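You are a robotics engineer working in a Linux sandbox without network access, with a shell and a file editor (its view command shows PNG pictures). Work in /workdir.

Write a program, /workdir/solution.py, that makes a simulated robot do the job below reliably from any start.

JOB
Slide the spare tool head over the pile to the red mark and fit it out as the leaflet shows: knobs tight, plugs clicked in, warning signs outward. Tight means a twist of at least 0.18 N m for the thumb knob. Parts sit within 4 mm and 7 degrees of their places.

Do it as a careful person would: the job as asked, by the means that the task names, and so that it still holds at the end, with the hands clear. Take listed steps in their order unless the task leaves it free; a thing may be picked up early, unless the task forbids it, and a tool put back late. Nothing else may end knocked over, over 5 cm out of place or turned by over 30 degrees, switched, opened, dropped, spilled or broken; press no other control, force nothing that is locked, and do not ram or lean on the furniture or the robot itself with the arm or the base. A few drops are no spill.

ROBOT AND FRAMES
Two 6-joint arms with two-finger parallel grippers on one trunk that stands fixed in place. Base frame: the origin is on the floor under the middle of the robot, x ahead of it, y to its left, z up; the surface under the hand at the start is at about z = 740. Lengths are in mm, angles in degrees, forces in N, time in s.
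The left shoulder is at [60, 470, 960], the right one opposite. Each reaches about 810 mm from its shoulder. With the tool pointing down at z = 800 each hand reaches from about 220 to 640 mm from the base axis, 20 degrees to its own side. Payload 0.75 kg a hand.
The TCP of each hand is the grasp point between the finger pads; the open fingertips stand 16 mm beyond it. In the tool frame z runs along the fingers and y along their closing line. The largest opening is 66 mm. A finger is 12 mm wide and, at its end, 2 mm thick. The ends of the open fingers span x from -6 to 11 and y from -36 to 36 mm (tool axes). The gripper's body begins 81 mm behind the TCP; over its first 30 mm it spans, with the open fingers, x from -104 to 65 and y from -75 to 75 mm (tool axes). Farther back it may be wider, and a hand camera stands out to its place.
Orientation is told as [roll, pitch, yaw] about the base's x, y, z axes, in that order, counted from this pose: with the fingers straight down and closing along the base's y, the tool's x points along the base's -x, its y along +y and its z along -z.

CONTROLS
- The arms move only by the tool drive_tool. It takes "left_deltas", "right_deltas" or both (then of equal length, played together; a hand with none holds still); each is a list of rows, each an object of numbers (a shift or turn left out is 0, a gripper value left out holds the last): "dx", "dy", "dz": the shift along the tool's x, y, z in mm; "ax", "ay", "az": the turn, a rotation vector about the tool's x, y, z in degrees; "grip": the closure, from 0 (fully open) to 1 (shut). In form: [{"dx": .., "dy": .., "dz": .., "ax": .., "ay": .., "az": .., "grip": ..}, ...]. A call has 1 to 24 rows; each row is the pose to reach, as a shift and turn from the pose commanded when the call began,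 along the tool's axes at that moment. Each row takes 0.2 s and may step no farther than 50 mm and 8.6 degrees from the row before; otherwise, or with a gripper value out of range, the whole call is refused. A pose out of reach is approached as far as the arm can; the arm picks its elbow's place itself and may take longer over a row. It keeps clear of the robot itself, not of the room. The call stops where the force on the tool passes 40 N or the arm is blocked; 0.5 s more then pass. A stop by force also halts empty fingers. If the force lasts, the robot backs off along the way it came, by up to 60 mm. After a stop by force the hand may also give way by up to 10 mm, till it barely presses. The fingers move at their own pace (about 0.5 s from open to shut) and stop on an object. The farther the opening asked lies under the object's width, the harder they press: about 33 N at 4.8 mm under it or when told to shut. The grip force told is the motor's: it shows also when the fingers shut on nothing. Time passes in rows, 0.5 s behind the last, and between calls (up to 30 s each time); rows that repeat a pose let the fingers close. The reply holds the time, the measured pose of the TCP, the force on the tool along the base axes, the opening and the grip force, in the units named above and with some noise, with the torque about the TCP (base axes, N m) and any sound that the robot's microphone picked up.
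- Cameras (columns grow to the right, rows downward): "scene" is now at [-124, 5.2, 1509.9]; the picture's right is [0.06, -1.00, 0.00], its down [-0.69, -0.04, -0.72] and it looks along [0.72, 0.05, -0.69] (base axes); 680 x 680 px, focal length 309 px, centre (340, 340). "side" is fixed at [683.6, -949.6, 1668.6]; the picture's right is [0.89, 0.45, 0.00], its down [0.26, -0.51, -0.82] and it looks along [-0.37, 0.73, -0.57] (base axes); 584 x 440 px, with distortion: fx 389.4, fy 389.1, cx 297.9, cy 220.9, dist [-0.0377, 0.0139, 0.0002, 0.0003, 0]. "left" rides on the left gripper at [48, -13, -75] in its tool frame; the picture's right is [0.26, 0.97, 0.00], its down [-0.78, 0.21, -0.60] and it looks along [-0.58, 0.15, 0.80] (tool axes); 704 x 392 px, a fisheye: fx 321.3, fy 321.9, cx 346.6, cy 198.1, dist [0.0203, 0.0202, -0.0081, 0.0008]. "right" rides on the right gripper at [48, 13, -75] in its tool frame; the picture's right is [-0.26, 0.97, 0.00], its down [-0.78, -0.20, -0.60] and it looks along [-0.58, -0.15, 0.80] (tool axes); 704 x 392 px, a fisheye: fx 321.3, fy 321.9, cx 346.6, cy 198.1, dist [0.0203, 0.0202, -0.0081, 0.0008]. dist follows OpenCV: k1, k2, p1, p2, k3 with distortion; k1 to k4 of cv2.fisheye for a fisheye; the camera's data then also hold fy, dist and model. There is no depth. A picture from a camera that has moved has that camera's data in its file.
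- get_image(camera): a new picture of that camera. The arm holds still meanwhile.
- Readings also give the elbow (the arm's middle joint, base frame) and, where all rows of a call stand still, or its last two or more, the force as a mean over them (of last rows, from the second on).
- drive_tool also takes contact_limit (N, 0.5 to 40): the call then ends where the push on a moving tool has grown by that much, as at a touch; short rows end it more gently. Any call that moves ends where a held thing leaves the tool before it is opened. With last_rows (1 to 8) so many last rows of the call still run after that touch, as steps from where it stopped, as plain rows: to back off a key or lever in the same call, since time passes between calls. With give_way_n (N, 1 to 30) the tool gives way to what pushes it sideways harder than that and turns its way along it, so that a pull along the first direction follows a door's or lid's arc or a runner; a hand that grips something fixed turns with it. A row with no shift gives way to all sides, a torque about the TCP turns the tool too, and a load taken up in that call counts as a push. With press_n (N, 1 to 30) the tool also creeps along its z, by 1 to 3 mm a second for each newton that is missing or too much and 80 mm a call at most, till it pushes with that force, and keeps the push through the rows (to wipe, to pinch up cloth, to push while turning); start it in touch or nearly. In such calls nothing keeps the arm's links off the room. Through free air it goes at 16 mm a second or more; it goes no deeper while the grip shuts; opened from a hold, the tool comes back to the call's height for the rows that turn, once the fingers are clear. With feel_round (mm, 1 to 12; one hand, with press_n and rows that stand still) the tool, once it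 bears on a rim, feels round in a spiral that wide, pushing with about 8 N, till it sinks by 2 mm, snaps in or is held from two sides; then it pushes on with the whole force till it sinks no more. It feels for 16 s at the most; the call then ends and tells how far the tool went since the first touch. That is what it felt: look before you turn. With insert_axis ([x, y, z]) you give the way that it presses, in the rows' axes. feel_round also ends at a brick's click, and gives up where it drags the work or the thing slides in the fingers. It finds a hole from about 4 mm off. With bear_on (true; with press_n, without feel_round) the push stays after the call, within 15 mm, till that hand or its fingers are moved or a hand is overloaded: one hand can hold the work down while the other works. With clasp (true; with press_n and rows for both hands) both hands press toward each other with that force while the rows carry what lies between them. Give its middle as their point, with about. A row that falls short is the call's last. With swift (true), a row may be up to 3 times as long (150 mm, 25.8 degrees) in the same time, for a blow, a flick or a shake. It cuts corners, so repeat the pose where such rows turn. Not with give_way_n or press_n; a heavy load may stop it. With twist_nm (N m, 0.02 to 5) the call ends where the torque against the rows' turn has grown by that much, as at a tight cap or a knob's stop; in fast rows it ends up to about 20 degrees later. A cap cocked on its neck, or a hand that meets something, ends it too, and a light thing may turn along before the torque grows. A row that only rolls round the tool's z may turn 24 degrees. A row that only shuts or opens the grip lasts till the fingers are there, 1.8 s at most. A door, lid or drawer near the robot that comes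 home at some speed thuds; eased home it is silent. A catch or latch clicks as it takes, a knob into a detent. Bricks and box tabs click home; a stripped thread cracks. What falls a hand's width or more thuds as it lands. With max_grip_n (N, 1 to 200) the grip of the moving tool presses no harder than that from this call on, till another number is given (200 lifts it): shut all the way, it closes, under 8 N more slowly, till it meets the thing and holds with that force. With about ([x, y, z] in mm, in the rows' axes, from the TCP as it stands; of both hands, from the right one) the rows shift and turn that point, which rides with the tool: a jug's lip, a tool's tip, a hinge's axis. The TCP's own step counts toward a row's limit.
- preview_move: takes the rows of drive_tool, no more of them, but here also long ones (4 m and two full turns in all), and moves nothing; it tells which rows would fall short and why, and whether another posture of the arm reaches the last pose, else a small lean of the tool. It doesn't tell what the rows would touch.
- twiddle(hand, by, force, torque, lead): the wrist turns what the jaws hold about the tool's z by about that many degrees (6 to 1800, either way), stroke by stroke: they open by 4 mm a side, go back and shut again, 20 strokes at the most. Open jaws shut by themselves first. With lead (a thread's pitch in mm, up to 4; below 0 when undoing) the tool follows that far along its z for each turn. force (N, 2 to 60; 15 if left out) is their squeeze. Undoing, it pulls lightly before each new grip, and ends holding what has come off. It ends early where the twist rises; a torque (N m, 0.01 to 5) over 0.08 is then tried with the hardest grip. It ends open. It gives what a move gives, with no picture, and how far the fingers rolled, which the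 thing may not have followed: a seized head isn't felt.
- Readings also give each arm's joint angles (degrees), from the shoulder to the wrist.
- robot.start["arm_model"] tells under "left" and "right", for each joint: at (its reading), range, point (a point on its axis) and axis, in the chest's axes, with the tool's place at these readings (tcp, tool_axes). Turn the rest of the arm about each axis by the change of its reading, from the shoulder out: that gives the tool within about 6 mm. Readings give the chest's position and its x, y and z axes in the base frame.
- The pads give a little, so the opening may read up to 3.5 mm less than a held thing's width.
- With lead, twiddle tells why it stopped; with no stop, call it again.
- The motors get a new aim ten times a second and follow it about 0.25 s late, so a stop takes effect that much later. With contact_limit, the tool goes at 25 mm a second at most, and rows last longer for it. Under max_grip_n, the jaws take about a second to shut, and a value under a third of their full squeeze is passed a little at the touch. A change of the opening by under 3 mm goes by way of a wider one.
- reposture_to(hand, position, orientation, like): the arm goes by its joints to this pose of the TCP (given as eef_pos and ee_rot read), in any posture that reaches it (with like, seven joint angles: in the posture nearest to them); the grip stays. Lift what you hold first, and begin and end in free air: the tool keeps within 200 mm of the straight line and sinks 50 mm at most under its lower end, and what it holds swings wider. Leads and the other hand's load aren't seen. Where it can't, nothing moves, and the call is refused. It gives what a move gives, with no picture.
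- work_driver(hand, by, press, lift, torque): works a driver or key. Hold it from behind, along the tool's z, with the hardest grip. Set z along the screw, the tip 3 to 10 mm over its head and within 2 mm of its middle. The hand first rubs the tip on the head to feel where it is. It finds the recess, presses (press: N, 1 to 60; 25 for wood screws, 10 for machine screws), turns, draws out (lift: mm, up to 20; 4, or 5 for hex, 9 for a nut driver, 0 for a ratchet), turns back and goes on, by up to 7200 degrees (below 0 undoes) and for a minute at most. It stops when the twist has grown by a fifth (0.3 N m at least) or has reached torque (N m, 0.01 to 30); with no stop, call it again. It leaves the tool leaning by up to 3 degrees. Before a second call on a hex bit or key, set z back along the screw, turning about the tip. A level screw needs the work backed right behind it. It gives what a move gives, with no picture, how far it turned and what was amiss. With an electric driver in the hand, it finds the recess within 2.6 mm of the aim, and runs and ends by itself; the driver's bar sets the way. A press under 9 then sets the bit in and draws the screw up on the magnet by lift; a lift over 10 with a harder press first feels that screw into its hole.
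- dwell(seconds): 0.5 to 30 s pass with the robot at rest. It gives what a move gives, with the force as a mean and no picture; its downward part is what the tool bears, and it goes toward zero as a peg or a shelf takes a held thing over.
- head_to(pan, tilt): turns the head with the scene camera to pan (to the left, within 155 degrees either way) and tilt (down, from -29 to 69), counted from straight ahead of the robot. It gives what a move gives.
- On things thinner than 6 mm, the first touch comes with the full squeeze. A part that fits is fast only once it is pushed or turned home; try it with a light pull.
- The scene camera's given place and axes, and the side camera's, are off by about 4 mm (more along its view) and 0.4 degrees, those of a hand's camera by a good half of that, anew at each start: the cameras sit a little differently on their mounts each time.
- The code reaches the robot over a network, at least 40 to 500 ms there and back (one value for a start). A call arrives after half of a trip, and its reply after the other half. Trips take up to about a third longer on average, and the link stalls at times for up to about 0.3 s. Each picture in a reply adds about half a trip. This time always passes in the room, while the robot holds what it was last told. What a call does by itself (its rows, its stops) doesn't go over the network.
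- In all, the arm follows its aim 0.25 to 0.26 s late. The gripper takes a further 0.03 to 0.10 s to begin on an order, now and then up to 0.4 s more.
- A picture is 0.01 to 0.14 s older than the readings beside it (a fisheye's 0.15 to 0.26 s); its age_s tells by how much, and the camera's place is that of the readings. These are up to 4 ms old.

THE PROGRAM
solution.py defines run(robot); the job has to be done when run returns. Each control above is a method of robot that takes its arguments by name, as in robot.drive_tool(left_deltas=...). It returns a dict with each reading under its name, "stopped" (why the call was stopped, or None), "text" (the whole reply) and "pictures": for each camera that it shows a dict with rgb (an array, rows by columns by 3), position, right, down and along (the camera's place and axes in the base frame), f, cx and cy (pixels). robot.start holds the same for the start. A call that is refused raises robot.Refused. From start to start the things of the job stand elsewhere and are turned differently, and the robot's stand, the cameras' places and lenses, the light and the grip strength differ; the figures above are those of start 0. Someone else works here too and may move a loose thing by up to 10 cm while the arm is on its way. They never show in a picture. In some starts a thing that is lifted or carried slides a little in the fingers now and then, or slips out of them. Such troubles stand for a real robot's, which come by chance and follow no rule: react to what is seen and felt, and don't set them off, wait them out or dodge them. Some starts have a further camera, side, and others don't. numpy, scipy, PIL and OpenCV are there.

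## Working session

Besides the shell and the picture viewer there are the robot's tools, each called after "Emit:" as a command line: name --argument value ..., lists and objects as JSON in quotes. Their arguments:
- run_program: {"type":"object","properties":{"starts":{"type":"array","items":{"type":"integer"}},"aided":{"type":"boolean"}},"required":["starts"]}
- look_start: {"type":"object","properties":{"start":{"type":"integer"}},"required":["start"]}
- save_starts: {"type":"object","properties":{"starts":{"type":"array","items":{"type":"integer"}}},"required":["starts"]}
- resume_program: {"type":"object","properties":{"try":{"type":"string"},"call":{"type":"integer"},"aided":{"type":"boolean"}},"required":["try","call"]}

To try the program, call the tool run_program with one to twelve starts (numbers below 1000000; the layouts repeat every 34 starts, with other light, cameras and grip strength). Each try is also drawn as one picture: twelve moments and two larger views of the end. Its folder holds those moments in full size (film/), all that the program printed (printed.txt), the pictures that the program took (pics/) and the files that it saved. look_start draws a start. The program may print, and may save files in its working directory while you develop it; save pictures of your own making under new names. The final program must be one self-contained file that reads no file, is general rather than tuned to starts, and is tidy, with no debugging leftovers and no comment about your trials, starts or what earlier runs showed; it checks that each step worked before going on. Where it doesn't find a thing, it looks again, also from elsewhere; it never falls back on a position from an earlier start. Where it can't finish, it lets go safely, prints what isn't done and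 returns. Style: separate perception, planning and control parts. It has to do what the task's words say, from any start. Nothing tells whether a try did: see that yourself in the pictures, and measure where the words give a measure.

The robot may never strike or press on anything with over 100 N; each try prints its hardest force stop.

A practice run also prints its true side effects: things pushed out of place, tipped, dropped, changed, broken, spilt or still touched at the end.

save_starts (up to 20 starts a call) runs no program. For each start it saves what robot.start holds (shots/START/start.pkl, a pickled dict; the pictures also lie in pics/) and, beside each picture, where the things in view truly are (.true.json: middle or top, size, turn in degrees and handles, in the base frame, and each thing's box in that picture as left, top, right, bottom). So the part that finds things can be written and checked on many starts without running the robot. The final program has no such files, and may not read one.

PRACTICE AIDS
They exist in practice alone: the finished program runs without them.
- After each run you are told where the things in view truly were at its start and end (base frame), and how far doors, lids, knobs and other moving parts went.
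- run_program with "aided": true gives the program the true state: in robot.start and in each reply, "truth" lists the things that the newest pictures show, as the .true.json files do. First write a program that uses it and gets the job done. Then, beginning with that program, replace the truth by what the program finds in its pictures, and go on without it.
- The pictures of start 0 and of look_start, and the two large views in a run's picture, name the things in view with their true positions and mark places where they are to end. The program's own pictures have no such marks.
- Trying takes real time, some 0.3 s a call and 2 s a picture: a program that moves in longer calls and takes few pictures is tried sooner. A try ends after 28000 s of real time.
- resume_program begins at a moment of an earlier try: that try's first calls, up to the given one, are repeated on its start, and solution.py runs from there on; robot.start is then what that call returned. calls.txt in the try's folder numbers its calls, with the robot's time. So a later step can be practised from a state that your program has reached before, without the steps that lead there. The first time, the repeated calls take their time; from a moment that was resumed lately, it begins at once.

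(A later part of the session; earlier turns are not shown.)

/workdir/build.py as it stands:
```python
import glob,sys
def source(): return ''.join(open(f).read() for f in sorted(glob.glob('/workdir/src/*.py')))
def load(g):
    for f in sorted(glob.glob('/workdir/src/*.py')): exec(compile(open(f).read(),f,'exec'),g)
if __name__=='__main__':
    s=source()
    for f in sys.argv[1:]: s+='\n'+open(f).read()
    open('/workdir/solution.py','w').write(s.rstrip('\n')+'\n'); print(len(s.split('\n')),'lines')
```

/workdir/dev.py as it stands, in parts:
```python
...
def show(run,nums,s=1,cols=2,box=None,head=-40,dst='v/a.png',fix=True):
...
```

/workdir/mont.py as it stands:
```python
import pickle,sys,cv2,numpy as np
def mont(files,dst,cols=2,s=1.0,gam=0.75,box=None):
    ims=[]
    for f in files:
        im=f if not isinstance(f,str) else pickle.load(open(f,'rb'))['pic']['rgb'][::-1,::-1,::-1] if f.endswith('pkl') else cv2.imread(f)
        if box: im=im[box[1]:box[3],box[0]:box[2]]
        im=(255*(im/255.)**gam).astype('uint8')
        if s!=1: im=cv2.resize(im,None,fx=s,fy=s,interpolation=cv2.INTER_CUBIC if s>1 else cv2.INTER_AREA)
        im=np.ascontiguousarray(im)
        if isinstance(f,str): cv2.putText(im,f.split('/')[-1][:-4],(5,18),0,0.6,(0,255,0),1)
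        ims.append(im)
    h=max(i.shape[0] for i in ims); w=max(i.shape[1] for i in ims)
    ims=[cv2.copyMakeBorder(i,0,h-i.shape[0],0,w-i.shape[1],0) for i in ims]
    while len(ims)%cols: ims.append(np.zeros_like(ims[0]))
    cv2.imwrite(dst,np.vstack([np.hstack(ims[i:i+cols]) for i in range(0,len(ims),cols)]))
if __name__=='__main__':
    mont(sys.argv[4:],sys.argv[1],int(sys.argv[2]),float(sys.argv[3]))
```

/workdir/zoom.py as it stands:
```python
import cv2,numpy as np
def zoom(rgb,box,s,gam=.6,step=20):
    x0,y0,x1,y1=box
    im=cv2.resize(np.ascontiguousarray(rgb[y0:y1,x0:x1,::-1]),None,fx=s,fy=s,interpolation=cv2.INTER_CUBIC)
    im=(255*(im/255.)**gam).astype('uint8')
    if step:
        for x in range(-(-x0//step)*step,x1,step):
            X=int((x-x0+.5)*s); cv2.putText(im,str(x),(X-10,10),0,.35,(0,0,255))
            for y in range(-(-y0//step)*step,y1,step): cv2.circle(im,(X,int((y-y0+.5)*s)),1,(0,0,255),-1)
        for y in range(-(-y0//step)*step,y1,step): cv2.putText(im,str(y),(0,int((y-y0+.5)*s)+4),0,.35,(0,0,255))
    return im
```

```bash
cd /workdir; cat src/44_parts_seen.py src/60_arm.py src/30_bench.py src/20_models.py
```

```text
# =============================================================================
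# Perception: the pose of a part that is roughly known
# =============================================================================

def fit_thing(view, thing, screens, freedom, pivot, trials=()):
    """Fit a body's pose to the view, starting also from the likeliest of some trial twists.

    Returns the pose and its fit.
    """
    body, where = thing
    starts = [where]
    points, tangents = visible_edges(view, [thing], screens)
    if len(trials) and len(points) >= 8:
        motions = np.array([nudged(np.eye(4), twist, pivot) for twist in trials])
        turns = np.swapaxes(motions[:, :3, :3], 1, 2)
        pixels, normals = edge_normals(view, points @ turns + motions[:, None, :3, 3], tangents @ turns)
        scores = edge_agreement(view, pixels, normals, 1.2).mean(1)
        while len(starts) < 4:
            best = scores.argmax()
            starts.append(motions[best] @ where)
            scores[np.linalg.norm(pixels - pixels[best], axis=2).mean(1) < 4] = -1
    found = []
    for start in starts:
        for reaches in ((4, 3, 2), (2, 1.5, 1.5)):
            fit = fit_edges(view, *visible_edges(view, [(body, start)], screens), pivot, freedom, reaches)
            start = fit.motion @ start
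        found.append((start, fit))
    merits = [fit.support * min(1.0, fit.count / 60) + 0.06 * (k == 0) for k, (_, fit) in enumerate(found)]
    return found[int(np.argmax(merits))]


def twist_grid(*axes):
    """All sums of steps along some twists, each given as (twist of one step, steps either way)."""
    ranges = [[k * np.asarray(twist, float) for k in range(-count, count + 1)] for twist, count in axes]
    return np.array([sum(steps) for steps in itertools.product(*ranges)])


def fit_standing(view, part, screens, doubt):
    """The pose of a part that rests on something, within doubt mm of where it is believed.

    A part that stands is taken to stand square, unless it is seen to lean or to hang on an edge.
    """
    x, y, z, roll, pitch, yaw = np.eye(6)
    shifts, screens = [(x * doubt / 3, 5), (y * doubt / 3, 5)], screens + view.fingers()

    def fitted(rise, tilt, axes):
        freedom = np.diag([doubt, doubt, rise, tilt, tilt, 3.0 if part.shows_yaw else 0.01])
        trials = twist_grid(*shifts, *axes, *[(4 * yaw, 1)] * part.shows_yaw)
        return fit_thing(view, part.thing, screens, freedom, part.middle, trials)

    if not part.upright:
        return fitted(1.0, 2.0, [])
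    where, fit = fitted(0.4, 0.5, [])
    if fit.support < 0.5 and part.kind.clicks:
        perched = fitted(2.0, 4.0, [(2.5 * z, 1), (5 * roll, 1), (5 * pitch, 1)])
        if perched[1].support > fit.support + 0.12:
            return perched
    return nudged(part.pose, twist_between(part.pose, where) * (1, 1, 0, 0, 0, 1), part.pose[:3, 3]), fit


def fit_held(view, kind, hold, screens):
    """The pose in the tool's frame of a part between the fingers, which may have slid or swung."""
    tool = view.tool
    axes = np.kron(np.eye(2), tool[:3, :3])
    freedom = axes @ np.diag([2, 0.5, 2, 2, 5, 2])
    for slide, swing in ((3, 3), (7, 9)):
        trials = twist_grid((1.2 * axes[:, 0], slide), (1.5 * axes[:, 2], slide), (3 * axes[:, 4], swing))
        where, fit = fit_thing(view, (kind.body, tool @ hold), screens + view.fingers(), freedom,
                               apply(tool, PINCH), trials)
        if fit.support > 0.5:
            break
    return inverse(tool) @ where, fit


def fit_seated(view, part, screens):
    """The pose of a part in or over its seat."""
    _, _, z, _, _, yaw = np.eye(6)
    freedom = np.diag([0.6, 0.6, 4, 2, 2, 0.01 if part.kind.round else 3.0])
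    axes = [(1.5 * z, 8)] + [(4 * yaw, 2)] * (not part.kind.round)
    pivot = apply(part.pose, part.kind.tip)
    return fit_thing(view, part.thing, screens + view.fingers(), freedom, pivot, twist_grid(*axes))


# =============================================================================
# Control: one arm
# =============================================================================

class Arm:
    """Moves one arm in the fixture's frame, allowing for the sag and play of its joints.

    A joint rests while its aim lies within its play of a certain lead over it, and is
    dragged along beyond that. Within the play it creeps slowly toward the middle.
    """

    SAG = vec(0, 2.65, 0.8, 0, 1.5, 0)                  # degrees per metre of lever
    PLAY, PLAY_BY_LEVER = vec(0.15, 0.1, 0.52, 0.12, 0.28, 0.2), vec(0, 1.8, 0, 0, 0, 0)
    CREEP = vec(0.07, 0.02, 0.11, 0.04, 0.11, 0.07)     # share of the way to the middle, per second
    STIFFNESS = vec(100, 280, 500, 20, 55, 20)          # N m per radian

    def __init__(self, robot, side):
        self.robot, self.side = robot, side
        self.outward = outward(side)
        self.linkage = Linkage(vec(*robot.start["chest position"]) + robot.start["arm_model"][side]["point"][1])
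        self._note(robot.start)
        camera = View(robot.start["pictures"][side]).read_pose
        mount = pose((47.6, -12.8 * self.outward, -75), self.read_tool[:3, :3].T @ camera[:3, :3])
        self.camera_offset = camera[:3, 3] - apply(self.read_tool, mount[:3, 3])
        self.calibration = Calibration(self.linkage, mount)
        self.command = self.read_tool       # the pose that the robot was last told, in its base frame
        self.bias = np.zeros(6)             # what the last moves added to the joints' leads
        self.drift = np.eye(4)              # what the last picture added to the calibration
        self.adrift = True                  # whether the command is known only roughly, as after a stop
        self.closure = 0.0
        self.clicked = False                # whether a click was heard since this was last reset

    # -- readings ----------------------------------------------------------------

    def _note(self, reading):
        self.reading = reading
        self.joints, self.read_at = self.linkage.joints(self.read_tool), time.process_time()

    def read(self, name):
        return self.reading[f"{self.side}_{name}"]

    @property
    def read_tool(self):
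        axes = Rotation.from_euler("xyz", self.read("ee_rot"), degrees=True).as_matrix() @ DOWNWARD
        return pose(self.read("eef_pos"), axes)

    @property
    def tool(self):
        return self.drift @ self.calibration.tool(self.joints)

    @property
    def width(self):
        return self.read("width")

    @property
    def twist(self):
        """The torque that the hand gives about its own axis, in N m."""
        return -float(self.read("moment") @ self.read_tool[:3, 2])

    def picture(self):
        """A view from the hand's camera, posed by the calibration."""
        view = View(self.robot.get_image(camera=self.side)["pictures"][self.side], self.width)
        flange = shifted(view.read_pose, -self.camera_offset) @ inverse(self.calibration.read_mount)
        self.joints, self.read_at = self.linkage.joints(flange), time.process_time()
        view.pose = self.drift @ self.calibration.camera(self.joints)
        view.mount = self.calibration.seen_mount
        return view

    # -- the joints' sag and play ------------------------------------------------

    def _slack(self, joints, force=0 * UP):
        """How far each joint's aim leads it at rest under a force, and its play about that."""
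        levers = self.linkage.jacobian(joints)[:3] * np.degrees(0.001)
        give = np.degrees(force @ levers / self.STIFFNESS)
        return self.SAG * levers[2] + give, self.PLAY - self.PLAY_BY_LEVER * levers[2]

    def _aim(self, joints, sense=0.0, force=0 * UP):
        """The command under which the joints, moving in this sense, come to rest here."""
        lead, play = self._slack(joints, force)
        return self.linkage.tool(joints + lead + play * sense)

    def _learn_bias(self, before, commands):
        """A joint that the last row dragged along shows where the edge of its play is."""
        lead, play = self._slack(self.joints)
        middles = self.linkage.joints(np.array(commands)) - lead - self.bias
        for middle in middles:
            before = before.clip(middle - play, middle + play)
        miss, strain = before - self.joints, middles[-1] - self.joints
        if np.abs(miss).max() < 1.0:
            gain = 0.2 * miss * (np.abs(middles[-1] - before) > 0.99 * play)
            self.bias = (self.bias + gain.clip(strain - play, strain + play)).clip(-0.5, 0.5)

    def _joints_for(self, tools):
        return self.calibration.joints(inverse(self.drift) @ np.array(tools))

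    # -- commands ----------------------------------------------------------------

    def drive(self, aims, **options):
        """Run through the commands, a row or more for each. False if the robot stopped short."""
        poses, last, before = [], self.command, self.joints
        longest = 3 if options.get("swift") else 1
        for aim in aims:
            step = twist_between(last, aim)
            count = 1 + int(max(norm(step[:3]) / 49, norm(step[3:]) / 8.5) / longest)
            poses += [blend(last, aim, (i + 1) / count) for i in range(count)]
            last = aim
        while poses:
            count = 8 if longest > 1 and norm(twist_between(self.command, poses[:8][-1])[3:]) > 100 else 24
            steps = [inverse(self.command) @ p for p in poses[:count]]
            rows = [dict(zip(("dx", "dy", "dz", "ax", "ay", "az", "grip"),
                             map(float, np.r_[step[:3, 3], turn_vector(step), self.closure])))
                    for step in steps]
            self._note(self.robot.drive_tool(**{f"{self.side}_deltas": rows}, **options))
            self.clicked |= any(line.startswith("heard") and ("snap" in line or "click" in line)
                                for line in self.reading["text"].splitlines())
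            if self.reading["stopped"] or "out of reach" in self.reading["text"]:
                self.command, self.adrift = self.read_tool, True
                return False
            self.command, poses = poses[:count][-1], poses[count:]
        self._learn_bias(before, aims)
        return True

    def anchor(self, tool):
        """Go to a pose by the joints; from then on the command is known."""
        self.command, self.adrift = self._aim(self._joints_for(tool)), False
        angles = Rotation.from_matrix(self.command[:3, :3] @ DOWNWARD).as_euler("xyz", degrees=True)
        try:
            self._note(self.robot.reposture_to(hand=self.side, position=self.command[:3, 3].tolist(),
                                               orientation=angles.tolist(), like=self.read("joint angles")))
        except self.robot.Refused:
            self.command, self.adrift = self.read_tool, True

    def travel(self, tools, force=0 * UP, swift=False, pace=45.0):
        """Pass through the poses, joint by joint, bearing down with a force."""
        aims, last = [], self.joints
        for joints in self._joints_for(tools):
            change = joints - last
            sweep = self.linkage.jacobian(last + change / 2) @ change
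            count = 1 + int(max(norm(sweep[:3]) / pace, norm(sweep[3:]) / (22 if swift else 8.3)))
            sense = (change / 0.1).clip(-1, 1)
            aims += [self._aim(last + change * (i + 1) / count, sense, force) for i in range(count)]
            last = joints
        return self.drive(aims + aims[-1:], swift=swift)

    def line(self, goal, pace=12.0):
        """Go to a pose in a straight line."""
        start = self.tool
        count = 1 + int(norm(goal[:3, 3] - start[:3, 3]) / pace)
        return self.travel([blend(start, goal, (i + 1) / count) for i in range(count)])

    def glide(self, shift, point=PINCH, pace=8.0):
        """Shift a point of the tool in a straight line, and leave the commanded turn as it is.

        This is the arm's steadiest motion. The rows are found by trying them on the
        model of the joints.
        """
        command, joints, start = self.command, self.joints, apply(self.tool, point)
        lead, play = self._slack(joints)
        strain = self.linkage.joints(command) - lead - self.bias - joints
        joints = joints + strain.clip(-play, play) * self.CREEP * min(4.0, time.process_time() - self.read_at + 0.4)
        swing, heeded = self.linkage.jacobian(joints)[:3, 0], np.eye(3)
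        if abs(shift @ unit(swing)) < 0.35:     # the waist is left in the middle of its play
            command, heeded = shifted(command, -strain[0] * swing), heeded - np.outer(unit(swing), unit(swing))
        aims, count = [], 1 + int(norm(shift) / pace)
        for i in range(count):
            for _ in range(60):
                middle = self.linkage.joints(command) - lead - self.bias
                rest = (joints + (middle - joints) * self.CREEP / count).clip(middle - play, middle + play)
                reached = apply(self.drift @ self.calibration.tool(rest), point)
                miss = heeded @ (start + shift * (i + 1) / count - reached)
                if norm(miss) < 0.08 or self.linkage.stretch(command) > self.linkage.FULL_STRETCH:
                    break
                command = shifted(command, 0.45 * miss @ self.calibration.stand[:3, :3])
            aims.append(command)
            joints = rest
        if not self.drive(aims):
            raise Trouble(f"the {self.side} hand was stopped")

    def settle(self, goal, point, slack, tries=3):
        """Glide till a point of the tool is within slack (along x, y and z) of the goal."""
        for _ in range(tries):
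            miss = goal - apply(self.tool, point)
            if norm(miss / slack) <= 1:
                return
            self.glide(miss, point)

    def press(self, force, rows=3):
        """Bear on what the tool touches with about this force; 0 takes all strain off the joints."""
        sense = np.sign(force @ self.linkage.jacobian(self.joints)[:3])
        aim = self._aim(self.joints, sense, force)
        return self.drive([blend(self.command, aim, min(1.0, (i + 1) / 2)) for i in range(rows)])

    def set_opening(self, width, squeeze=None):
        """Open or shut the fingers where the hand stands."""
        closure, self.closure = self.closure, float(np.clip(1 - width / OPENING, 0, 1))
        if squeeze:
            self.drive([self.command] * 2, max_grip_n=squeeze)
        elif closure != self.closure:
            self.drive([self.command] * 2)


class Part:
    """One part, with the best belief of its pose."""

    def __init__(self, kind, where):
        self.kind, self.pose = kind, where
        self.seat = None            # the number of its place, once it is fitted
        self.fast = False           # whether it has clicked in, or been turned tight
        self.mishaps = {side: np.zeros(len(kind.grasps)) for side in SIDES}     # by hand and grasp

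    @property
    def thing(self):
        return self.kind.body, self.pose

    @property
    def middle(self):
        return apply(self.pose, self.kind.middle)

    @property
    def upright(self):
        return bool(self.pose[2, 2] > 0.97)

    @property
    def shows_yaw(self):
        return bool(not self.kind.round or abs(self.pose[2, 2]) < 0.97)


class Bench:
    """What is known of the work, in the fixture's frame. A thing is a (body, pose)."""

    def __init__(self, base):
        self.base = base            # the robot's base
        self.head = np.eye(4)
        self.leaflet = LEAFLET_ROOM, np.eye(4)
        self.parts = []

    def fixture(self):
        return [(HEAD, self.head), (FRAME, np.eye(4)), (RACKS, np.eye(4))]

    def part_things(self, *but):
        return [part.thing for part in self.parts if part not in but]

    def things(self, *but):
        return self.fixture() + self.part_things(*but)

    def grounded(self, points):
        """The points, moved onto what a loose part can rest on there: the table, the racks and the like."""
        points = points * (1, 1, 0)
        for body, where in self.fixture():
            for corners in body.hull_corners[:2]:
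                low, high = apply(where, [corners.min(0), corners.max(0)])
                points[((points > low) & (points < high))[..., :2].all(-1) & (points[..., 2] < high[2]), 2] = high[2]
        return points

    def depth(self, kind, where):
        """How far a part's foot is under the ground about it, as in a hole or a slot."""
        skin = apply(where, kind.skin)
        foot = skin[skin[:, 2] < skin[:, 2].min() + 0.2].mean(0, keepdims=True)
        return (self.grounded(foot) - foot)[0, 2]

    def settled(self, kind, where, steepest):
        """The pose, lowered and tilted by up to some angle, at which a part rests on the ground."""
        skin, ahead = apply(where, kind.skin), heading(where[:3, 2])
        centre = skin.mean(0)
        tilts = [0 * UP]
        if np.ptp(self.grounded(skin)[:, 2]) > 0:
            tilts += [angle * rot_z(ahead + aside)[:, 0]
                      for angle in range(5, steepest + 1, 5) for aside in range(0, 360, 45)]
        points = (skin - centre) @ Rotation.from_rotvec(tilts, degrees=True).as_matrix().swapaxes(1, 2) + centre
        lifts = (self.grounded(points) - points)[..., 2].max(1)
        least = (lifts + 0.03 * np.linalg.norm(tilts, axis=1)).argmin()
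        return nudged(where, np.r_[lifts[least] * UP, tilts[least]], centre)

    def ground(self, spacing):
        x, y = np.meshgrid(np.arange(*TABLE_XS, spacing), np.arange(*TABLE_YS, spacing), indexing="ij")
        return self.grounded(np.stack([x, y, 0.0 * x], -1))

    def move_head(self, distance):
        """The head has moved along its rails, and the fitted parts with it."""
        self.head = shifted(self.head, (0, distance, 0))
        for part in self.parts:
            if part.seat is not None:
                part.pose = shifted(part.pose, (0, distance, 0))

    @property
    def head_miss(self):
        """What the head has to move along y to stand at the mark."""
        return -TRAVEL - self.head[1, 3]

    def seat(self, kind, number):
        return self.head @ kind.seats[number]

    def loose(self, kind):
        return [part for part in self.parts if part.kind is kind and part.seat is None]

    def missing(self, kind):
        return len(kind.seats) - sum(part.kind is kind for part in self.parts)

    def free_seats(self, kind):
        taken = [part.seat for part in self.parts if part.kind is kind]
        return [number for number in range(len(kind.seats)) if number not in taken]


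# =============================================================================
# Models: the hand, the fixture and the parts
# =============================================================================

SIDES = ("left", "right")
OPENING = 66.0
PINCH = vec(2.5, 0, 6)          # the middle of the pads, in the tool's frame


def outward(side):
    """The sense of y toward an arm's own side."""
    return 1 if side == "left" else -1


def make_finger():
    """The finger on the tool's +y side, at an opening of 0."""
    finger = Body(3.0)
    finger.hull(vec((7.7, 0.3, 15.6), (-2, 0.2, 15.2), (7.5, 1.2, 15.6), (-2, 1.2, 15.2),
                    (19, 5.8, -40), (19.2, 24.3, -40), (-27, 7, -52), (-23, 25, -42),
                    (19, 8, -60), (19, 26, -60), (-22, 8, -60), (-22, 26, -60)))
    finger.hull(vec(*[(x, y, z) for x, z in ((18, -39), (25, -45), (27.3, -51), (25, -57), (18, -61))
                      for y in (1.7 - 0.103 * z, 26.2)]))
    finger.box((-21, 19), (8, 26.2), (-82, -60), edges=False)
    finger.lines([(19, 5.8, -39.7), (7.7, 0.3, 15.6), (-2, 0.2, 15.0), (-25.5, 6.7, -48.5)])
    finger.lines([(7.5, 1.1, 15.8), (19.2, 24.3, -40)])
    return finger


def make_palm():
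    """The left gripper's body with its two cameras; the right one is its mirror image."""
    palm = Body(10.0)
    palm.hull(vec(*[(x, side * y, z) for x, y in ((21, 75), (-27, 75), (-37, 20))
                    for side in (1, -1) for z in (-101, -80)]))
    palm.hull(vec(*[(x, y, z) for x, z in ((20, -100), (42, -79), (55, -69), (65, -83), (52, -94))
                    for y in (-25, -4)]))
    palm.hull(vec(*[(x, y, z) for x, z in ((-30, -112), (-64, -117), (-103, -101), (-112, -123),
                                           (-70, -143), (-30, -130)) for y in (-22, 22)]))
    palm.box((-32, 20), (-22, 22), (-150, -101)).box((-26, 26), (-27, 27), (-215, -150))
    return palm


FINGER = make_finger()
FINGER_SKIN = FINGER.skin(6.0)
PALM_SKINS = {"left": make_palm().skin(11.0)}
PALM_SKINS["right"] = PALM_SKINS["left"] * (1, -1, 1)


def fingers_at(tool, width):
    """Both fingers as (body, pose); the second one is the mirror image of the first."""
    return [(FINGER, tool @ pose((0, side * width / 2, 0), np.diag([1, side, 1]))) for side in (1, -1)]


def finger_skins(width):
    return np.vstack([apply(where, FINGER_SKIN) for _, where in fingers_at(np.eye(4), width)])
```

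```bash
cd /workdir; for s in 7 11 12 0; do echo "--- $s"; awk '/^hard/{p=1} p' runs/037_start$s/log.txt | grep -v "^   settle\|tip to" | cut -c1-150 | head -42; done
```

```text
--- 7
hard ['ss']
== tk F right 1 g 32 50/60 50/-20 cost 9.9 t 137.5
   [27] pre [0.4 1.1 0.0 0.0 0.0 0.0] 0.75 142 cam None
   [28] pre [0.0 -0.0 0.0 0.0 0.0 0.0] 0.82 139 cam None
   squeeze 5 29.4
   [29] held [1.6 0.1 0.1 0.0 0.3 -0.2] 0.69 132 cam None w 28.3
   [30] held [0.3 -0.0 -0.0 -0.1 0.1 0.1] 0.77 130 cam 0.67 w 28.3
== sg F right 1 g 132 35/-90 45/-1 cost 12.7 t 203.0
   TRUTH thumb knob [-160.  -70.   14.]
   [31] pre [-0.7 -0.4 0.0 0.0 0.0 0.1] 0.93 40 cam None
   [32] pre [0.0 -0.2 0.0 0.0 0.0 -0.0] 0.92 32 cam None
   squeeze 5 3.6
   [33] held [2.1 0.1 -1.8 -0.7 4.9 0.9] 0.55 45 cam None w 2.9
== sweep 0 right 1 t 232.7
   [34] held [-0.4 0.1 -0.6 0.3 -3.2 -0.4] 0.87 45 cam None w 2.9
   [35] held [-0.0 0.1 -0.8 0.1 -1.8 -0.4] 0.91 46 cam None w 2.9
   [36] sweep [-0.1 0.0 -1.3 -0.1 0.0 -0.1] [152.5 -129.1 50.6] low 2.9 [25.7, 15.3, -5.6]
   TRUTH sheet separator [ 130. -178.   33.]
   [37] sweep [0.1 1.7 -2.0 0.4 0.2 -0.1] [149.2 -166.1 51.1] low 2.7 [-19.6, -14.7, 2.7]
   TRUTH sheet separator [ 130. -210.   34.]
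   [38] sweep [-1.0 0.6 -2.0 0.4 0.2 0.2] [148.3 -199.0 51.2] low 2.8 [21.5, 13.0, -6.4]
   TRUTH sheet separator [ 130. -241.   33.]
   [39] sweep [-0.3 1.4 -1.7 0.3 0.0 -0.2] [148.8 -230.2 51.6] low 3.2 [15.8, 11.1, -7.3]
   TRUTH sheet separator [ 130. -256.   33.]
   [40] sweep [-0.5 -0.2 -1.9 0.3 0.3 -0.1] [148.2 -231.7 51.3] low 2.9 [-16.6, -9.6, 2.3]
   [41] sweep [0.6 0.7 2.3 0.1 -0.4 -0.3] [150.0 -231.4 136.5] low 88.2 [11.4, 5.5, -4.9]
   [42] held [0.8 0.1 -0.6 0.1 0.9 0.3] 0.74 47 cam None w 2.9
   [43] held [0.7 0.2 -0.5 0.0 1.4 0.1] 0.84 44 cam 0.78 w 2.9
   [44] held [0.2 0.1 -0.4 0.1 -0.0 0.1] 0.78 44 cam 0.78 w 2.9
   TRUTH sucker guard [-129. -222.    2.]
== searched 3 47 310.8 rg[5 -310 0] rg[5 -400 0] sg[-120 -222 0] bn[123 406 0] bn[-99 76 0] vv[-150 358 0] fs[-152 46 0] fs[157 144 0] ls[-50 195 0] l
== ss 0 right 1 g 216 20/-92 0/90 cost 9.9 t 310.8
   [48] pre [-0.0 -0.2 0.0 0.0 0.0 0.2] 0.7 224 cam (0.52, 121)
   [49] pre [0.3 0.1 0.0 0.0 0.0 -0.2] 0.66 232 cam (0.61, 85)
   squeeze 5 0.0
>>> Trying again: the sheet separator was missed by the fingers.
   TRUTH sheet separator [ 157. -257.   33.]
== searched 3 52 350.0 rg[5 -310 0] rg[5 -400 0] sg[-120 -222 0] bn[123 406 0] bn[-99 76 0] vv[-150 358 0] fs[-152 46 0] fs[157 144 0] ls[-50 195 0] l
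== ss 0 right 2 g 30 31/-8 30/140 cost 5.6 t 350.0
   [53] pre [-0.8 -0.1 0.0 0.0 0.0 -0.1] 0.75 138 cam None
   [54] pre [0.1 -0.1 0.0 0.0 0.0 0.1] 0.76 144 cam None
   squeeze 5 25.2
--- 11
hard ['bn']
== ls F left 2 g 32 50/-40 50/-80 cost 5.5 t 135.4
   [27] pre [-1.3 0.7 0.0 0.0 0.0 0.0] 0.88 97 cam (0.7, 81)
   [28] pre [0.2 -0.4 0.0 0.0 0.0 -0.0] 0.78 136 cam None
   squeeze 5 16.4
   [29] held [-1.3 -0.2 -1.5 -0.0 -0.9 0.3] 0.76 122 cam None w 15.4
   [30] held [-0.1 -0.0 0.1 0.1 0.1 -0.1] 0.68 118 cam 0.69 w 15.4
== sg F right 2 g 9 32/84 30/50 cost 4.4 t 183.8
   TRUTH lifting sucker [-188. -196.   33.]
   [31] pre [-0.4 0.9 0.0 0.0 0.0 0.1] 0.87 101 cam (0.72, 63)
   [32] pre [0.1 0.5 0.0 0.0 0.0 0.2] 0.86 129 cam None
   squeeze 5 6.6
   squeeze 8 6.3
   squeeze 12 6.3
   squeeze 18 5.6
   [33] held [1.3 0.5 -1.6 0.2 -5.0 -0.2] 0.86 106 cam 0.69 w 2.8
   [34] held [7.7 -0.2 11.6 0.8 3.1 0.1] 0.26 120 cam 0.69 w 2.8
   [35] held [-3.9 -0.1 8.7 1.4 -16.6 0.7] 0.28 101 cam 0.69 w 2.8
   [36] held [0.0 -0.1 0.6 -0.0 -0.2 0.3] 0.86 106 cam 0.6 w 2.8
== sg F left 1 g 132 36/-123 50/11 cost 15.9 t 234.7
   TRUTH sucker guard [-204.   16.   -3.]
   [37] pre [-5.5 -1.2 0.0 0.0 -0.0 0.0] 0.23 134 cam (0.77, 362)
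>>> Trying again: the sucker guard is not where it was.
== searched 3 40 271.0 rg[5 -310 0] rg[5 -400 0] bn[140 99 0] vv[-3 193 0] fs[-169 196 0] fs[33 429 0] ls[-156 96 0] ls[-175 -195 0] tk[-116 -259 0] t
>>> Not done: 2 x sheet separator not fitted; 2 x thumb knob not fitted; 2 x lifting sucker not fitted; 2 x forwarding sucker not fitted; 1 x vacuum v
real time 252 robot 289.0 MB 312 cpu 68
--- 12
hard ['fs']
== vv F left 2 g 32 51/-28 50/40 cost 8.7 t 195.4
   [36] pre [-0.7 0.2 0.0 0.0 0.0 -0.0] 0.82 131 cam None
   [37] pre [0.1 0.2 0.0 0.0 0.0 -0.0] 0.81 130 cam None
   squeeze 5 24.2
   [38] held [0.9 -0.2 -0.4 -0.1 -0.3 0.3] 0.77 122 cam None w 22.6
   [39] held [0.9 0.5 -0.5 1.3 -0.6 -1.8] 0.31 123 cam None w 22.6
   [40] held [1.0 1.0 -0.2 2.7 -0.3 -4.0] 0.78 123 cam None w 22.6
   [41] held [0.8 -0.1 -0.0 0.0 -1.4 0.0] 0.7 123 cam 0.63 w 22.6
== sg F right 2 g 72 32/84 30/-0 cost 4.7 t 247.4
   TRUTH vacuum valve [-156.   54.   19.]
   [42] pre [-0.0 1.1 0.0 0.0 0.0 -0.0] 0.59 58 cam (0.7, 69)
   [43] pre [0.3 0.4 0.0 0.0 0.0 0.1] 0.46 84 cam None
   squeeze 5 6.9
   squeeze 8 6.4
   squeeze 12 6.5
   squeeze 18 6.2
   [44] held [1.1 0.3 0.1 0.6 1.0 0.2] 0.97 69 cam 0.71 w 3.2
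   [45] held [4.0 -0.1 10.5 -0.0 -2.5 -0.7] 0.35 71 cam 0.71 w 3.2
   [46] held [-8.5 -0.9 7.1 2.8 -15.7 0.6] 0.4 76 cam 0.71 w 3.2
   [47] held [-0.0 0.0 -0.7 -0.4 -1.3 0.0] 0.87 69 cam 0.75 w 3.2
== sg F left 1 g 128 35/180 45/5 cost 21.6 t 295.7
   TRUTH sucker guard [-182.  -29.   23.]
   [48] pre [-0.3 0.1 0.0 -0.0 0.0 -0.3] 0.59 101 cam (0.54, 79)
   [49] pre [-0.0 0.1 0.0 -0.0 0.0 -0.8] 0.56 64 cam None
   squeeze 5 3.6
   TRUTH sucker guard [-178.  -46.    1.]
   [50] held [6.3 -0.6 10.8 -0.6 -18.5 -0.1] 0.49 77 cam None w 4.3
== sweep 0 left 1 t 330.9
   ! left 333.4 ['stopped in row 1 (left hand): the held thing left the tool; the commanded pose is now the measured one']
>>> Trying again: the sucker guard slipped out of the left hand.
   TRUTH sucker guard [-179.  -39.    1.]
== searched 3 53 349.9 rg[5 -310 0] rg[5 -400 0] bn[-140 454 0] bn[-169 228 0] vv[-151 52 0] ls[-58 416 0] ls[-184 314 0] tk[-160 -180 0] tk[-142 -510
== sg F left 1 g 132 40/75 45/5 cost 26.4 t 349.9
   [54] pre [0.7 -0.2 0.0 0.0 0.0 0.2] 0.16 93 cam (0.69, 206)
>>> Trying again: the sucker guard is not where it was.
== searched 3 57 386.7 rg[5 -310 0] rg[5 -400 0] bn[-140 454 0] bn[-169 228 0] vv[-151 52 0] ls[-58 416 0] ls[-184 314 0] tk[-160 -180 0] tk[-142 -510
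== sg F left 1 g 132 40/77 45/5 cost 26.0 t 386.7
   [58] pre [0.8 0.1 0.0 0.0 0.0 -0.1] 0.21 94 cam (0.66, 221)
>>> Trying again: the sucker guard is not where it was.
== searched 3 61 424.4 rg[5 -310 0] rg[5 -400 0] bn[-140 454 0] bn[-169 228 0] vv[-151 52 0] ls[-58 416 0] ls[-184 314 0] tk[-160 -180 0] tk[-142 -510
== sg F right 2 g 73 40/73 40/-0 cost 2.3 t 424.4
--- 0
hard ['ss']
== sg F right 1 g 132 35/-90 45/-4 cost 12.9 t 132.7
   [27] pre [-0.5 -0.6 0.0 0.0 0.0 -0.1] 0.93 45 cam None
   [28] pre [-0.2 0.8 0.0 0.0 0.0 0.2] 0.95 35 cam None
   squeeze 5 4.8
   squeeze 8 3.6
   squeeze 12 3.4
   squeeze 18 3.1
   [29] held [0.8 -0.2 -1.2 -1.0 0.3 0.5] 0.9 54 cam None w 2.9
== sweep 0 right 1 t 179.2
   [30] held [-0.2 0.0 0.3 0.2 -1.1 -0.3] 0.89 55 cam None w 2.7
   [31] held [0.4 0.2 -1.4 0.0 4.4 0.6] 0.81 52 cam None w 2.7
   [32] sweep [0.1 0.6 0.5 0.2 0.1 0.3] [154.3 -127.9 53.1] low 6.1 [26.6, 19.9, -6.1]
   TRUTH sheet separator [ 145. -175.   32.]
   [33] sweep [-0.8 2.9 2.3 0.6 -0.3 0.4] [153.6 -160.5 54.8] low 5.8 [24.8, 21.2, -3.3]
   TRUTH sheet separator [ 148. -205.   32.]
   [34] sweep [0.1 1.9 2.4 0.2 -0.2 0.2] [154.4 -193.6 54.8] low 5.8 [22.4, 17.3, -4.7]
   [35] sweep [-0.0 2.7 2.2 0.6 0.1 0.2] [152.4 -229.1 55.3] low 6.0 [20.7, 16.9, -4.3]
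   TRUTH sheet separator [ 154. -253.   32.]
   [36] sweep [0.3 -0.5 2.2 0.2 0.0 0.3] [152.3 -232.4 55.4] low 6.1 [-18.3, -15.1, 3.1]
   [37] sweep [0.1 0.5 -3.0 -0.1 0.3 -0.1] [152.2 -232.0 130.7] low 81.4 [-0.1, -2.4, -9.1]
   [38] held [-0.2 0.1 -0.3 0.5 -0.4 0.0] 0.77 52 cam None w 2.9
   [39] held [-0.8 -0.3 0.5 0.1 -5.1 -0.7] 0.65 53 cam 0.72 w 2.7
   [40] held [-0.3 -0.0 0.4 0.0 -1.3 -0.3] 0.45 56 cam 0.69 w 2.7
   [41] held [-0.4 -0.0 -0.0 -0.2 0.4 -0.1] 0.44 56 cam 0.71 w 2.7
   TRUTH sucker guard [-133. -147.   22.]
== searched 3 44 257.6 rg[5 -310 0] rg[6 -401 0] sg[-126 -162 0] bn[-150 50 0] bn[158 104 0] vv[-137 -38 0] fs[-61 208 0] fs[-32 474 0] ls[128 289 0] 
== ss 0 right 2 g 31 40/7 40/140 cost 4.6 t 257.6
   [45] pre [-2.2 0.2 0.0 0.0 0.0 0.6] 0.68 118 cam None
   [46] pre [1.6 -0.1 0.0 0.0 0.0 0.6] 0.72 221 cam None
   squeeze 5 23.9
   [47] held [0.3 0.2 -0.8 -0.1 0.2 0.1] 0.78 195 cam None w 23.5
   [48] held [0.2 0.1 -0.4 0.2 0.2 0.1] 0.75 192 cam 0.66 w 23.5
== ss 0 left 1 g 8 20/-40 20/-0 cost 2.8 t 292.8
   TRUTH sheet separator [-196. -144.   32.]
   [49] pre [-0.0 0.7 0.0 0.0 -0.0 0.4] 0.85 224 cam (0.72, 344)
   [50] pre [-0.0 -0.1 0.0 0.0 -0.0 0.1] 0.86 256 cam (0.64, 267)
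   squeeze 5 23.9
   [51] held [-3.5 0.1 -1.0 0.6 0.1 -0.0] 0.82 261 cam 0.68 w 23.5
   [52] held [0.0 -0.0 -0.2 0.1 -0.1 0.1] 0.7 261 cam 0.78 w 23.5
   [53] held [-0.0 -0.0 0.1 -0.2 -0.0 -0.1] 0.72 252 cam 0.72 w 23.5
   TRUTH sheet separator [ -84. -119.   67.]
```

```bash
cd /workdir; python -c "
from dev import *
show('037_start12',[48,49,50,51],fix=False)"; grep -n "" runs/037_start12/calls.txt | awk -F: '$1>0' | grep -n " 3[12][0-9]\.\| 33[0-4]\." | cut -c1-220 | head -30
```

```text
137:137:137 312.3 s drive_tool
138:138:138 313.5 s drive_tool
139:139:139 319.2 s drive_tool
140:140:140 320.8 s drive_tool
141:141:141 321.0 s get_image
142:142:142 322.9 s drive_tool
143:143:143 323.1 s get_image
144:144:144 324.1 s drive_tool
145:145:145 324.9 s drive_tool
146:146:146 325.8 s drive_tool
147:147:147 328.2 s drive_tool
148:148:148 329.2 s drive_tool
149:149:149 330.9 s drive_tool
150:150:150 331.0 s get_image
151:151:151 333.4 s drive_tool
152:152:152 334.8 s drive_tool
```

View /workdir/v/a.png

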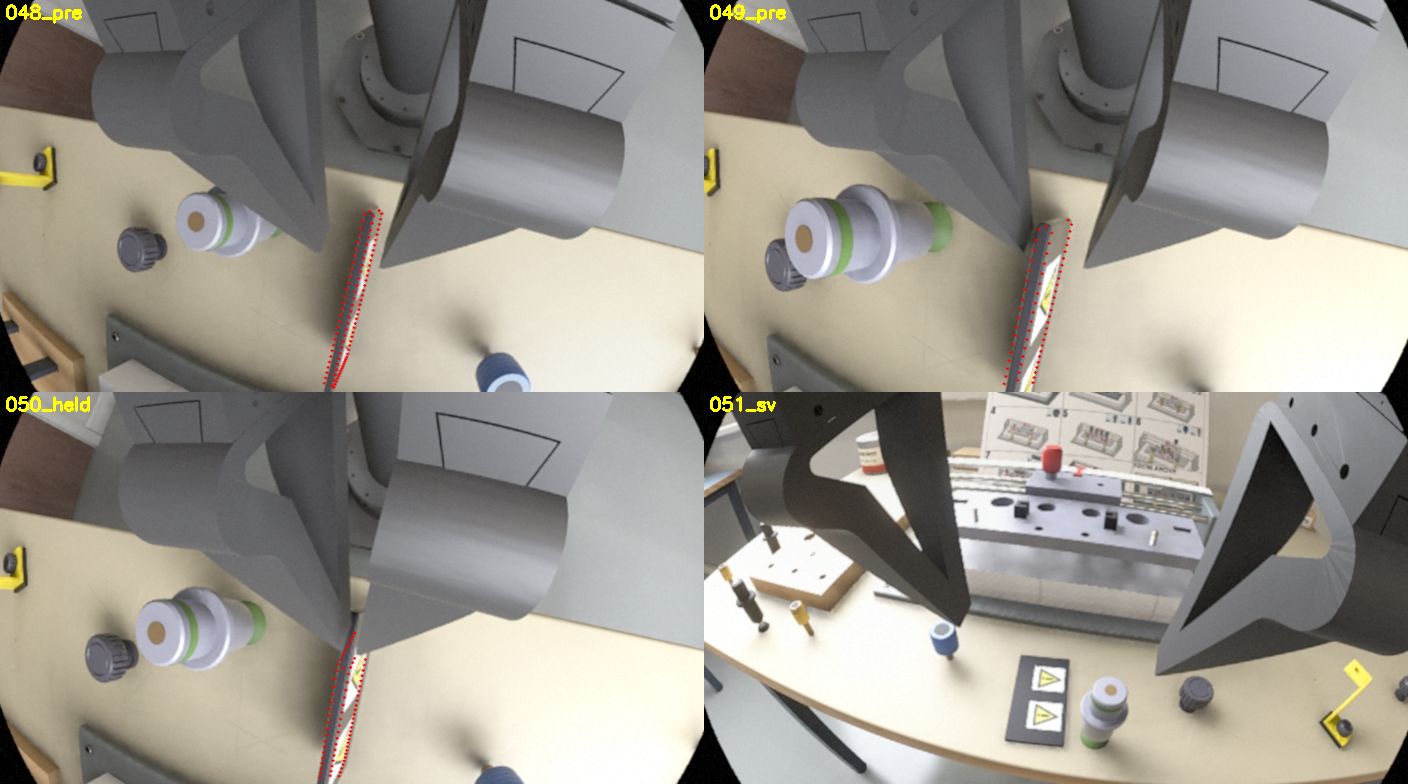

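```bash
cd /workdir; grep -n -B4 "slipped out" runs/03[0-6]*/log.txt | cut -c1-190 | head -80; cat src/46_search.py
```

```text
runs/031_start3/log.txt-198-   [107] pre [0.4 -0.3 0.4 0.1 -0.0 0.0] 0.63 182 cam (0.65, 184)
runs/031_start3/log.txt-199-   [108] pre [0.0 -0.1 0.5 0.1 -0.1 0.0] 0.61 191 cam (0.65, 154)
runs/031_start3/log.txt-200-   [109] held [0.2 -0.1 -1.4 1.1 -0.4 -0.4] 0.67 162 cam 0.62 w 21.5
runs/031_start3/log.txt-201-   ! left 1083.5 ['heard: thud', 'stopped in row 9 (left hand): the held thing left the tool; the commanded pose is now the measured one']
runs/031_start3/log.txt:202:>>> Trying again: the forwarding sucker slipped out of the left hand.
--
runs/031_start9/log.txt-153-   [86] pre [1.0 0.2 0.6 0.0 -0.1 -0.0] 0.71 187 cam (0.75, 364)
runs/031_start9/log.txt-154-   [87] pre [-0.1 -0.1 1.0 0.1 -0.1 -0.0] 0.76 191 cam (0.73, 222)
runs/031_start9/log.txt-155-   [88] held [-0.6 0.2 -1.4 0.3 -0.3 -0.0] 0.74 160 cam 0.7 w 21.6
runs/031_start9/log.txt-156-   ! right 873.7 ['heard: thud', 'stopped in row 9 (right hand): the held thing left the tool; the commanded pose is now the measured one']
runs/031_start9/log.txt:157:>>> Trying again: the forwarding sucker slipped out of the right hand.
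--
runs/032_start19/log.txt-183-   [96] pre [-0.3 -0.7 0.2 -0.1 -0.0 -0.0] 0.58 175 cam (0.64, 155)
runs/032_start19/log.txt-184-   [97] pre [0.0 -0.1 0.4 -0.2 -0.0 -0.0] 0.74 190 cam (0.72, 122)
runs/032_start19/log.txt-185-   [98] held [0.1 -0.1 -1.0 0.5 -0.3 -0.2] 0.69 159 cam 0.68 w 21.4
runs/032_start19/log.txt-186-   ! left 1177.5 ['stopped in row 10 (left hand): the held thing left the tool; the commanded pose is now the measured one']
runs/032_start19/log.txt:187:>>> Trying again: the forwarding sucker slipped out of the left hand.
--
runs/033_start3/log.txt-329-   tip to [0.0 0.0 47.1] [-1.1 -0.7 47.3] [2.0, -1.0, 3.3]
runs/033_start3/log.txt-330-   [148] held [-1.3 0.3 -0.8 0.2 1.8 -0.3] 0.7 106 cam 0.68 w 25.2
runs/033_start3/log.txt-331-   tip to [-2.8 -1.1 33.3] [-3.5 -1.7 32.6] [1.5, -1.1, 3.8]
runs/033_start3/log.txt-332-   ! left 1433.0 ['stopped in row 4 (left hand): the held thing left the tool; the commanded pose is now the measured one']
runs/033_start3/log.txt:333:>>> Trying again: the rear guide slipped out of the left hand.


# =============================================================================
# Perception: finding the fixture, the leaflet and the parts
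# =============================================================================

def red_spots(view):
    """The middles of the largest red patches, as pixels."""
    red, green, blue = np.moveaxis(view.tone, -1, 0)
    mask = (red - np.maximum(green, blue) > 0.5) & (green - blue < 0.25)
    _, _, sizes, middles = cv2.connectedComponentsWithStats(mask.astype(np.uint8))
    areas = sizes[1:, cv2.CC_STAT_AREA]
    return [middles[1 + i] for i in np.argsort(-areas)[:3] if areas[i] > 80]


def find_fixture(view, calibration, joints, yaw):
    """Start a calibration by the head's red handle, with the fixture turned by about yaw."""
    for pixel in red_spots(view):
        calibration.start_from(np.eye(4))
        view.pose = calibration.camera(joints)
        handle = view.on_level(pixel, TABLE_TOP + HANDLE[2])
        calibration.start_from(pose(HANDLE) @ inverse(pose(handle, rot_z(yaw))))
        view.pose = calibration.camera(joints)
        fit = fit_camera(view, Bench(calibration.base).fixture(), [], calibration.doubt(joints))
        if fit and fit.count > 200:
            calibration.learn(joints, view.pose, fit.covariance)
            return True
    return False


def best(options):
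    """Of some (score, pose), the one with the highest score."""
    return max(options, key=lambda option: option[0])


def closeness(points, point, spread):
    """1 for points right over or under a point, falling to 0 farther away."""
    return np.exp(-0.5 * (np.linalg.norm((points - point)[..., :2], axis=-1) / spread) ** 2)


class Survey:
    """Several views of the table, searched together for parts that are not known yet."""

    SPACING, LIKELY, SURE = 4.0, 0.27, 0.45
    TO_TINT = np.float32([[1 / 3, 1 / 3, 1 / 3], [1, -1, 0], [0.5, 0.5, -1]])

    def __init__(self, bench, near=None):
        """near: a point about which the search is to be closest."""
        self.bench, self.things, self.views = bench, bench.things(), []     # things: what may hide a part
        self.ground = bench.ground(self.SPACING)
        self.odds = 1.0 if near is None else 1 + 5 * closeness(self.ground, near, 120)

    def add(self, view):
        view.depth = depth_image(view, self.things + view.fingers())
        table = self.ground[::5, ::5].reshape(-1, 3)
        pixels, weights = self._see(view, table[(table[:, 2] == 0) & (table[:, 0] < 150)])
        if (weights > 0).sum() > 10:
            view.table_tone = np.median(sample(view.tone, pixels[weights > 0]), 0)
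            view.thrift()
            self.views.append(view)

    @staticmethod
    def _see(view, points):
        """The points' pixels, and how well the view shows each: from 0 to 1."""
        pixels, distance = view.project(points), np.linalg.norm(points - view.eye, axis=-1)
        free = view.shows(pixels, 6) & (sample(view.depth, pixels)[..., 0] > distance - 3)
        return pixels, free * ((560 - distance) / 250).clip(0, 1)

    def spots(self, kind, height):
        """Points at a height over the ground at which the views agree on a patch of the kind's colour."""
        points, total, weight = self.ground + height * UP, 0.0, 0.3
        for view in self.views:
            pixels, weights = self._see(view, points)
            tint = (view.tone - view.table_tone) @ self.TO_TINT.T
            likeness = np.exp(-0.5 * (((tint - kind.tint[0]) / kind.tint[1]) ** 2).sum(2)).astype(np.float32)
            patch = cv2.GaussianBlur(likeness, (0, 0), 2.5) - 0.8 * cv2.blur(likeness, (61, 61))
            total, weight = total + weights * sample(patch, pixels)[..., 0], weight + weights
        score = cv2.GaussianBlur(total / weight, (0, 0), 1.0) * self.odds
        peaks = (score == cv2.dilate(score, np.ones((9, 9)))) & (score > 0.05)
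        return points[peaks][np.argsort(-score[peaks])]

    def match(self, thing, reach, step, blur, most=5):
        """Shift a body over the table to where its edges agree best with the views: (score, pose)."""
        body, where = thing
        steps = np.arange(-reach, reach + 0.1, step)
        shifts = np.stack(np.meshgrid(steps, steps), -1).reshape(-1, 2)
        outline = apply(where, body.corners[::max(1, len(body.corners) // 12)])
        total, weight = np.zeros(len(shifts)), 60.0
        for view in sorted(self.views, key=lambda view: -self._see(view, outline)[1].sum())[:most]:
            points, tangents = visible_edges(view, [thing])
            weights = self._see(view, points)[1] if len(points) else np.zeros(0)
            if weights.any():
                points, tangents, weights = (array[weights > 0] for array in (points, tangents, weights))
                pixels, normals = edge_normals(view, points, tangents)
                flow = np.stack([view.project(points + axis) - pixels for axis in np.eye(3)[:2]])
                total += edge_agreement(view, pixels + np.tensordot(shifts, flow, 1), normals, blur) @ weights
                weight += weights.sum()
        return total.max() / weight, shifted(where, (*shifts[total.argmax()], 0))

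    def standing(self, kind, spot):
        """The best pose of a part that stands with its bulk near a spot: (score, pose)."""
        def turned(where, yaw):
            where = nudged(where, vec(0, 0, 0, 0, 0, yaw), apply(where, kind.bulk))
            return kind.body, shifted(where, self.bench.depth(kind, where) * UP)

        where = pose(spot - kind.bulk)
        if kind.round:
            return self.match((kind.body, self.match((kind.body, where), 10, 2, 1.5)[1]), 2, 0.5, 0.8)
        _, where = best(self.match(turned(where, yaw), 14, 2, 2.0, 3) for yaw in range(0, 360, 15))
        _, where = best(self.match(turned(where, yaw), 3, 1, 1.2) for yaw in (-10, -5, 0, 5, 10))
        return best(self.match(turned(where, yaw), 1.5, 0.5, 0.8) for yaw in (-2, 0, 2))

    def lying(self, kind, rest, spot):
        """The best pose of a part that has fallen, maybe across an edge, with its bulk near a spot: (score, pose)."""
        def resting(where, yaw):
            flat = pose(rotation=rot_z(heading(where[:3, :3] @ rest[0, :3]) + yaw)) @ rest
            flat = shifted(flat, apply(where, kind.bulk) - apply(flat, kind.bulk))
            return kind.body, self.bench.settled(kind, flat, 45)

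        where = shifted(rest, spot - apply(rest, kind.bulk))
        _, where = best(self.match(resting(where, yaw), 16, 2, 2.0, 3) for yaw in range(0, 360, 15))
        score, where = best(self.match(resting(where, yaw), 6, 1, 1.2) for yaw in (-10, -5, 0, 5, 10))
        for size in (2, 2, 1) if score > self.LIKELY / 2 else ():
            for twist in np.diag([0, 0, 1, 2, 2, 2])[2:]:
                score, where = best(self.match((kind.body, nudged(where, k * twist, apply(where, kind.bulk))),
                                               1.5 * size, 0.5 * size, 0.4 + 0.4 * size) for k in (0, -size, size))
        return score, where

    def leaflet(self):
        """The leaflet's pose, behind the fixture, or None."""
        _, where = best(self.match((LEAFLET, pose((x, y, 0), rot_z(yaw))), 20, 4, 2.5, 4)
                        for x in (140, 180, 220) for y in (-140, -100, -60, -20) for yaw in range(-16, 17, 4))
        for reach, step, blur, yaws in ((8, 2, 2.0, (-3, -1.5, 0, 1.5, 3)), (2, 1, 1.0, (-1, -0.5, 0, 0.5, 1))):
            score, where = best(self.match((LEAFLET, where @ pose(rotation=rot_z(yaw))), reach, step, blur, 8)
                                for yaw in yaws)
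        return where if score > 0.15 else None

    def find(self, kind, count, known, lying=False, least=LIKELY):
        """The poses of up to count parts of a kind that do not coincide with known things."""
        def vacant(point, things):
            return all(body.distance(apply(inverse(where), [point]))[0] > 3 for body, where in things)

        def chosen(bar):
            things = []
            for score, where in sorted(options, key=lambda option: -option[0]):
                if score > bar and vacant(apply(where, kind.bulk), things + others):
                    things.append((kind.body, where))
            return [where for _, where in things[:count]]

        others = [thing for thing in known if thing[0] is not RACKS]
        options = [self.match((kind.body, slot @ pose(rotation=rot_z(yaw))), 3, 0.5, 0.8)
                   for slot in kind.slots for yaw in (0, 180) if not lying]
        for rest in kind.rests[1:] if lying else kind.rests[:1]:
            spots = (spot for spot in self.spots(kind, apply(rest, kind.bulk)[2]) if vacant(spot, known))
            for spot in itertools.islice(spots, 30 if kind.round and not lying else 12 if lying else 6):
                if len(chosen(self.SURE)) < count:
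                    options.append(self.lying(kind, rest, spot) if lying else self.standing(kind, spot))
        return chosen(least)
```

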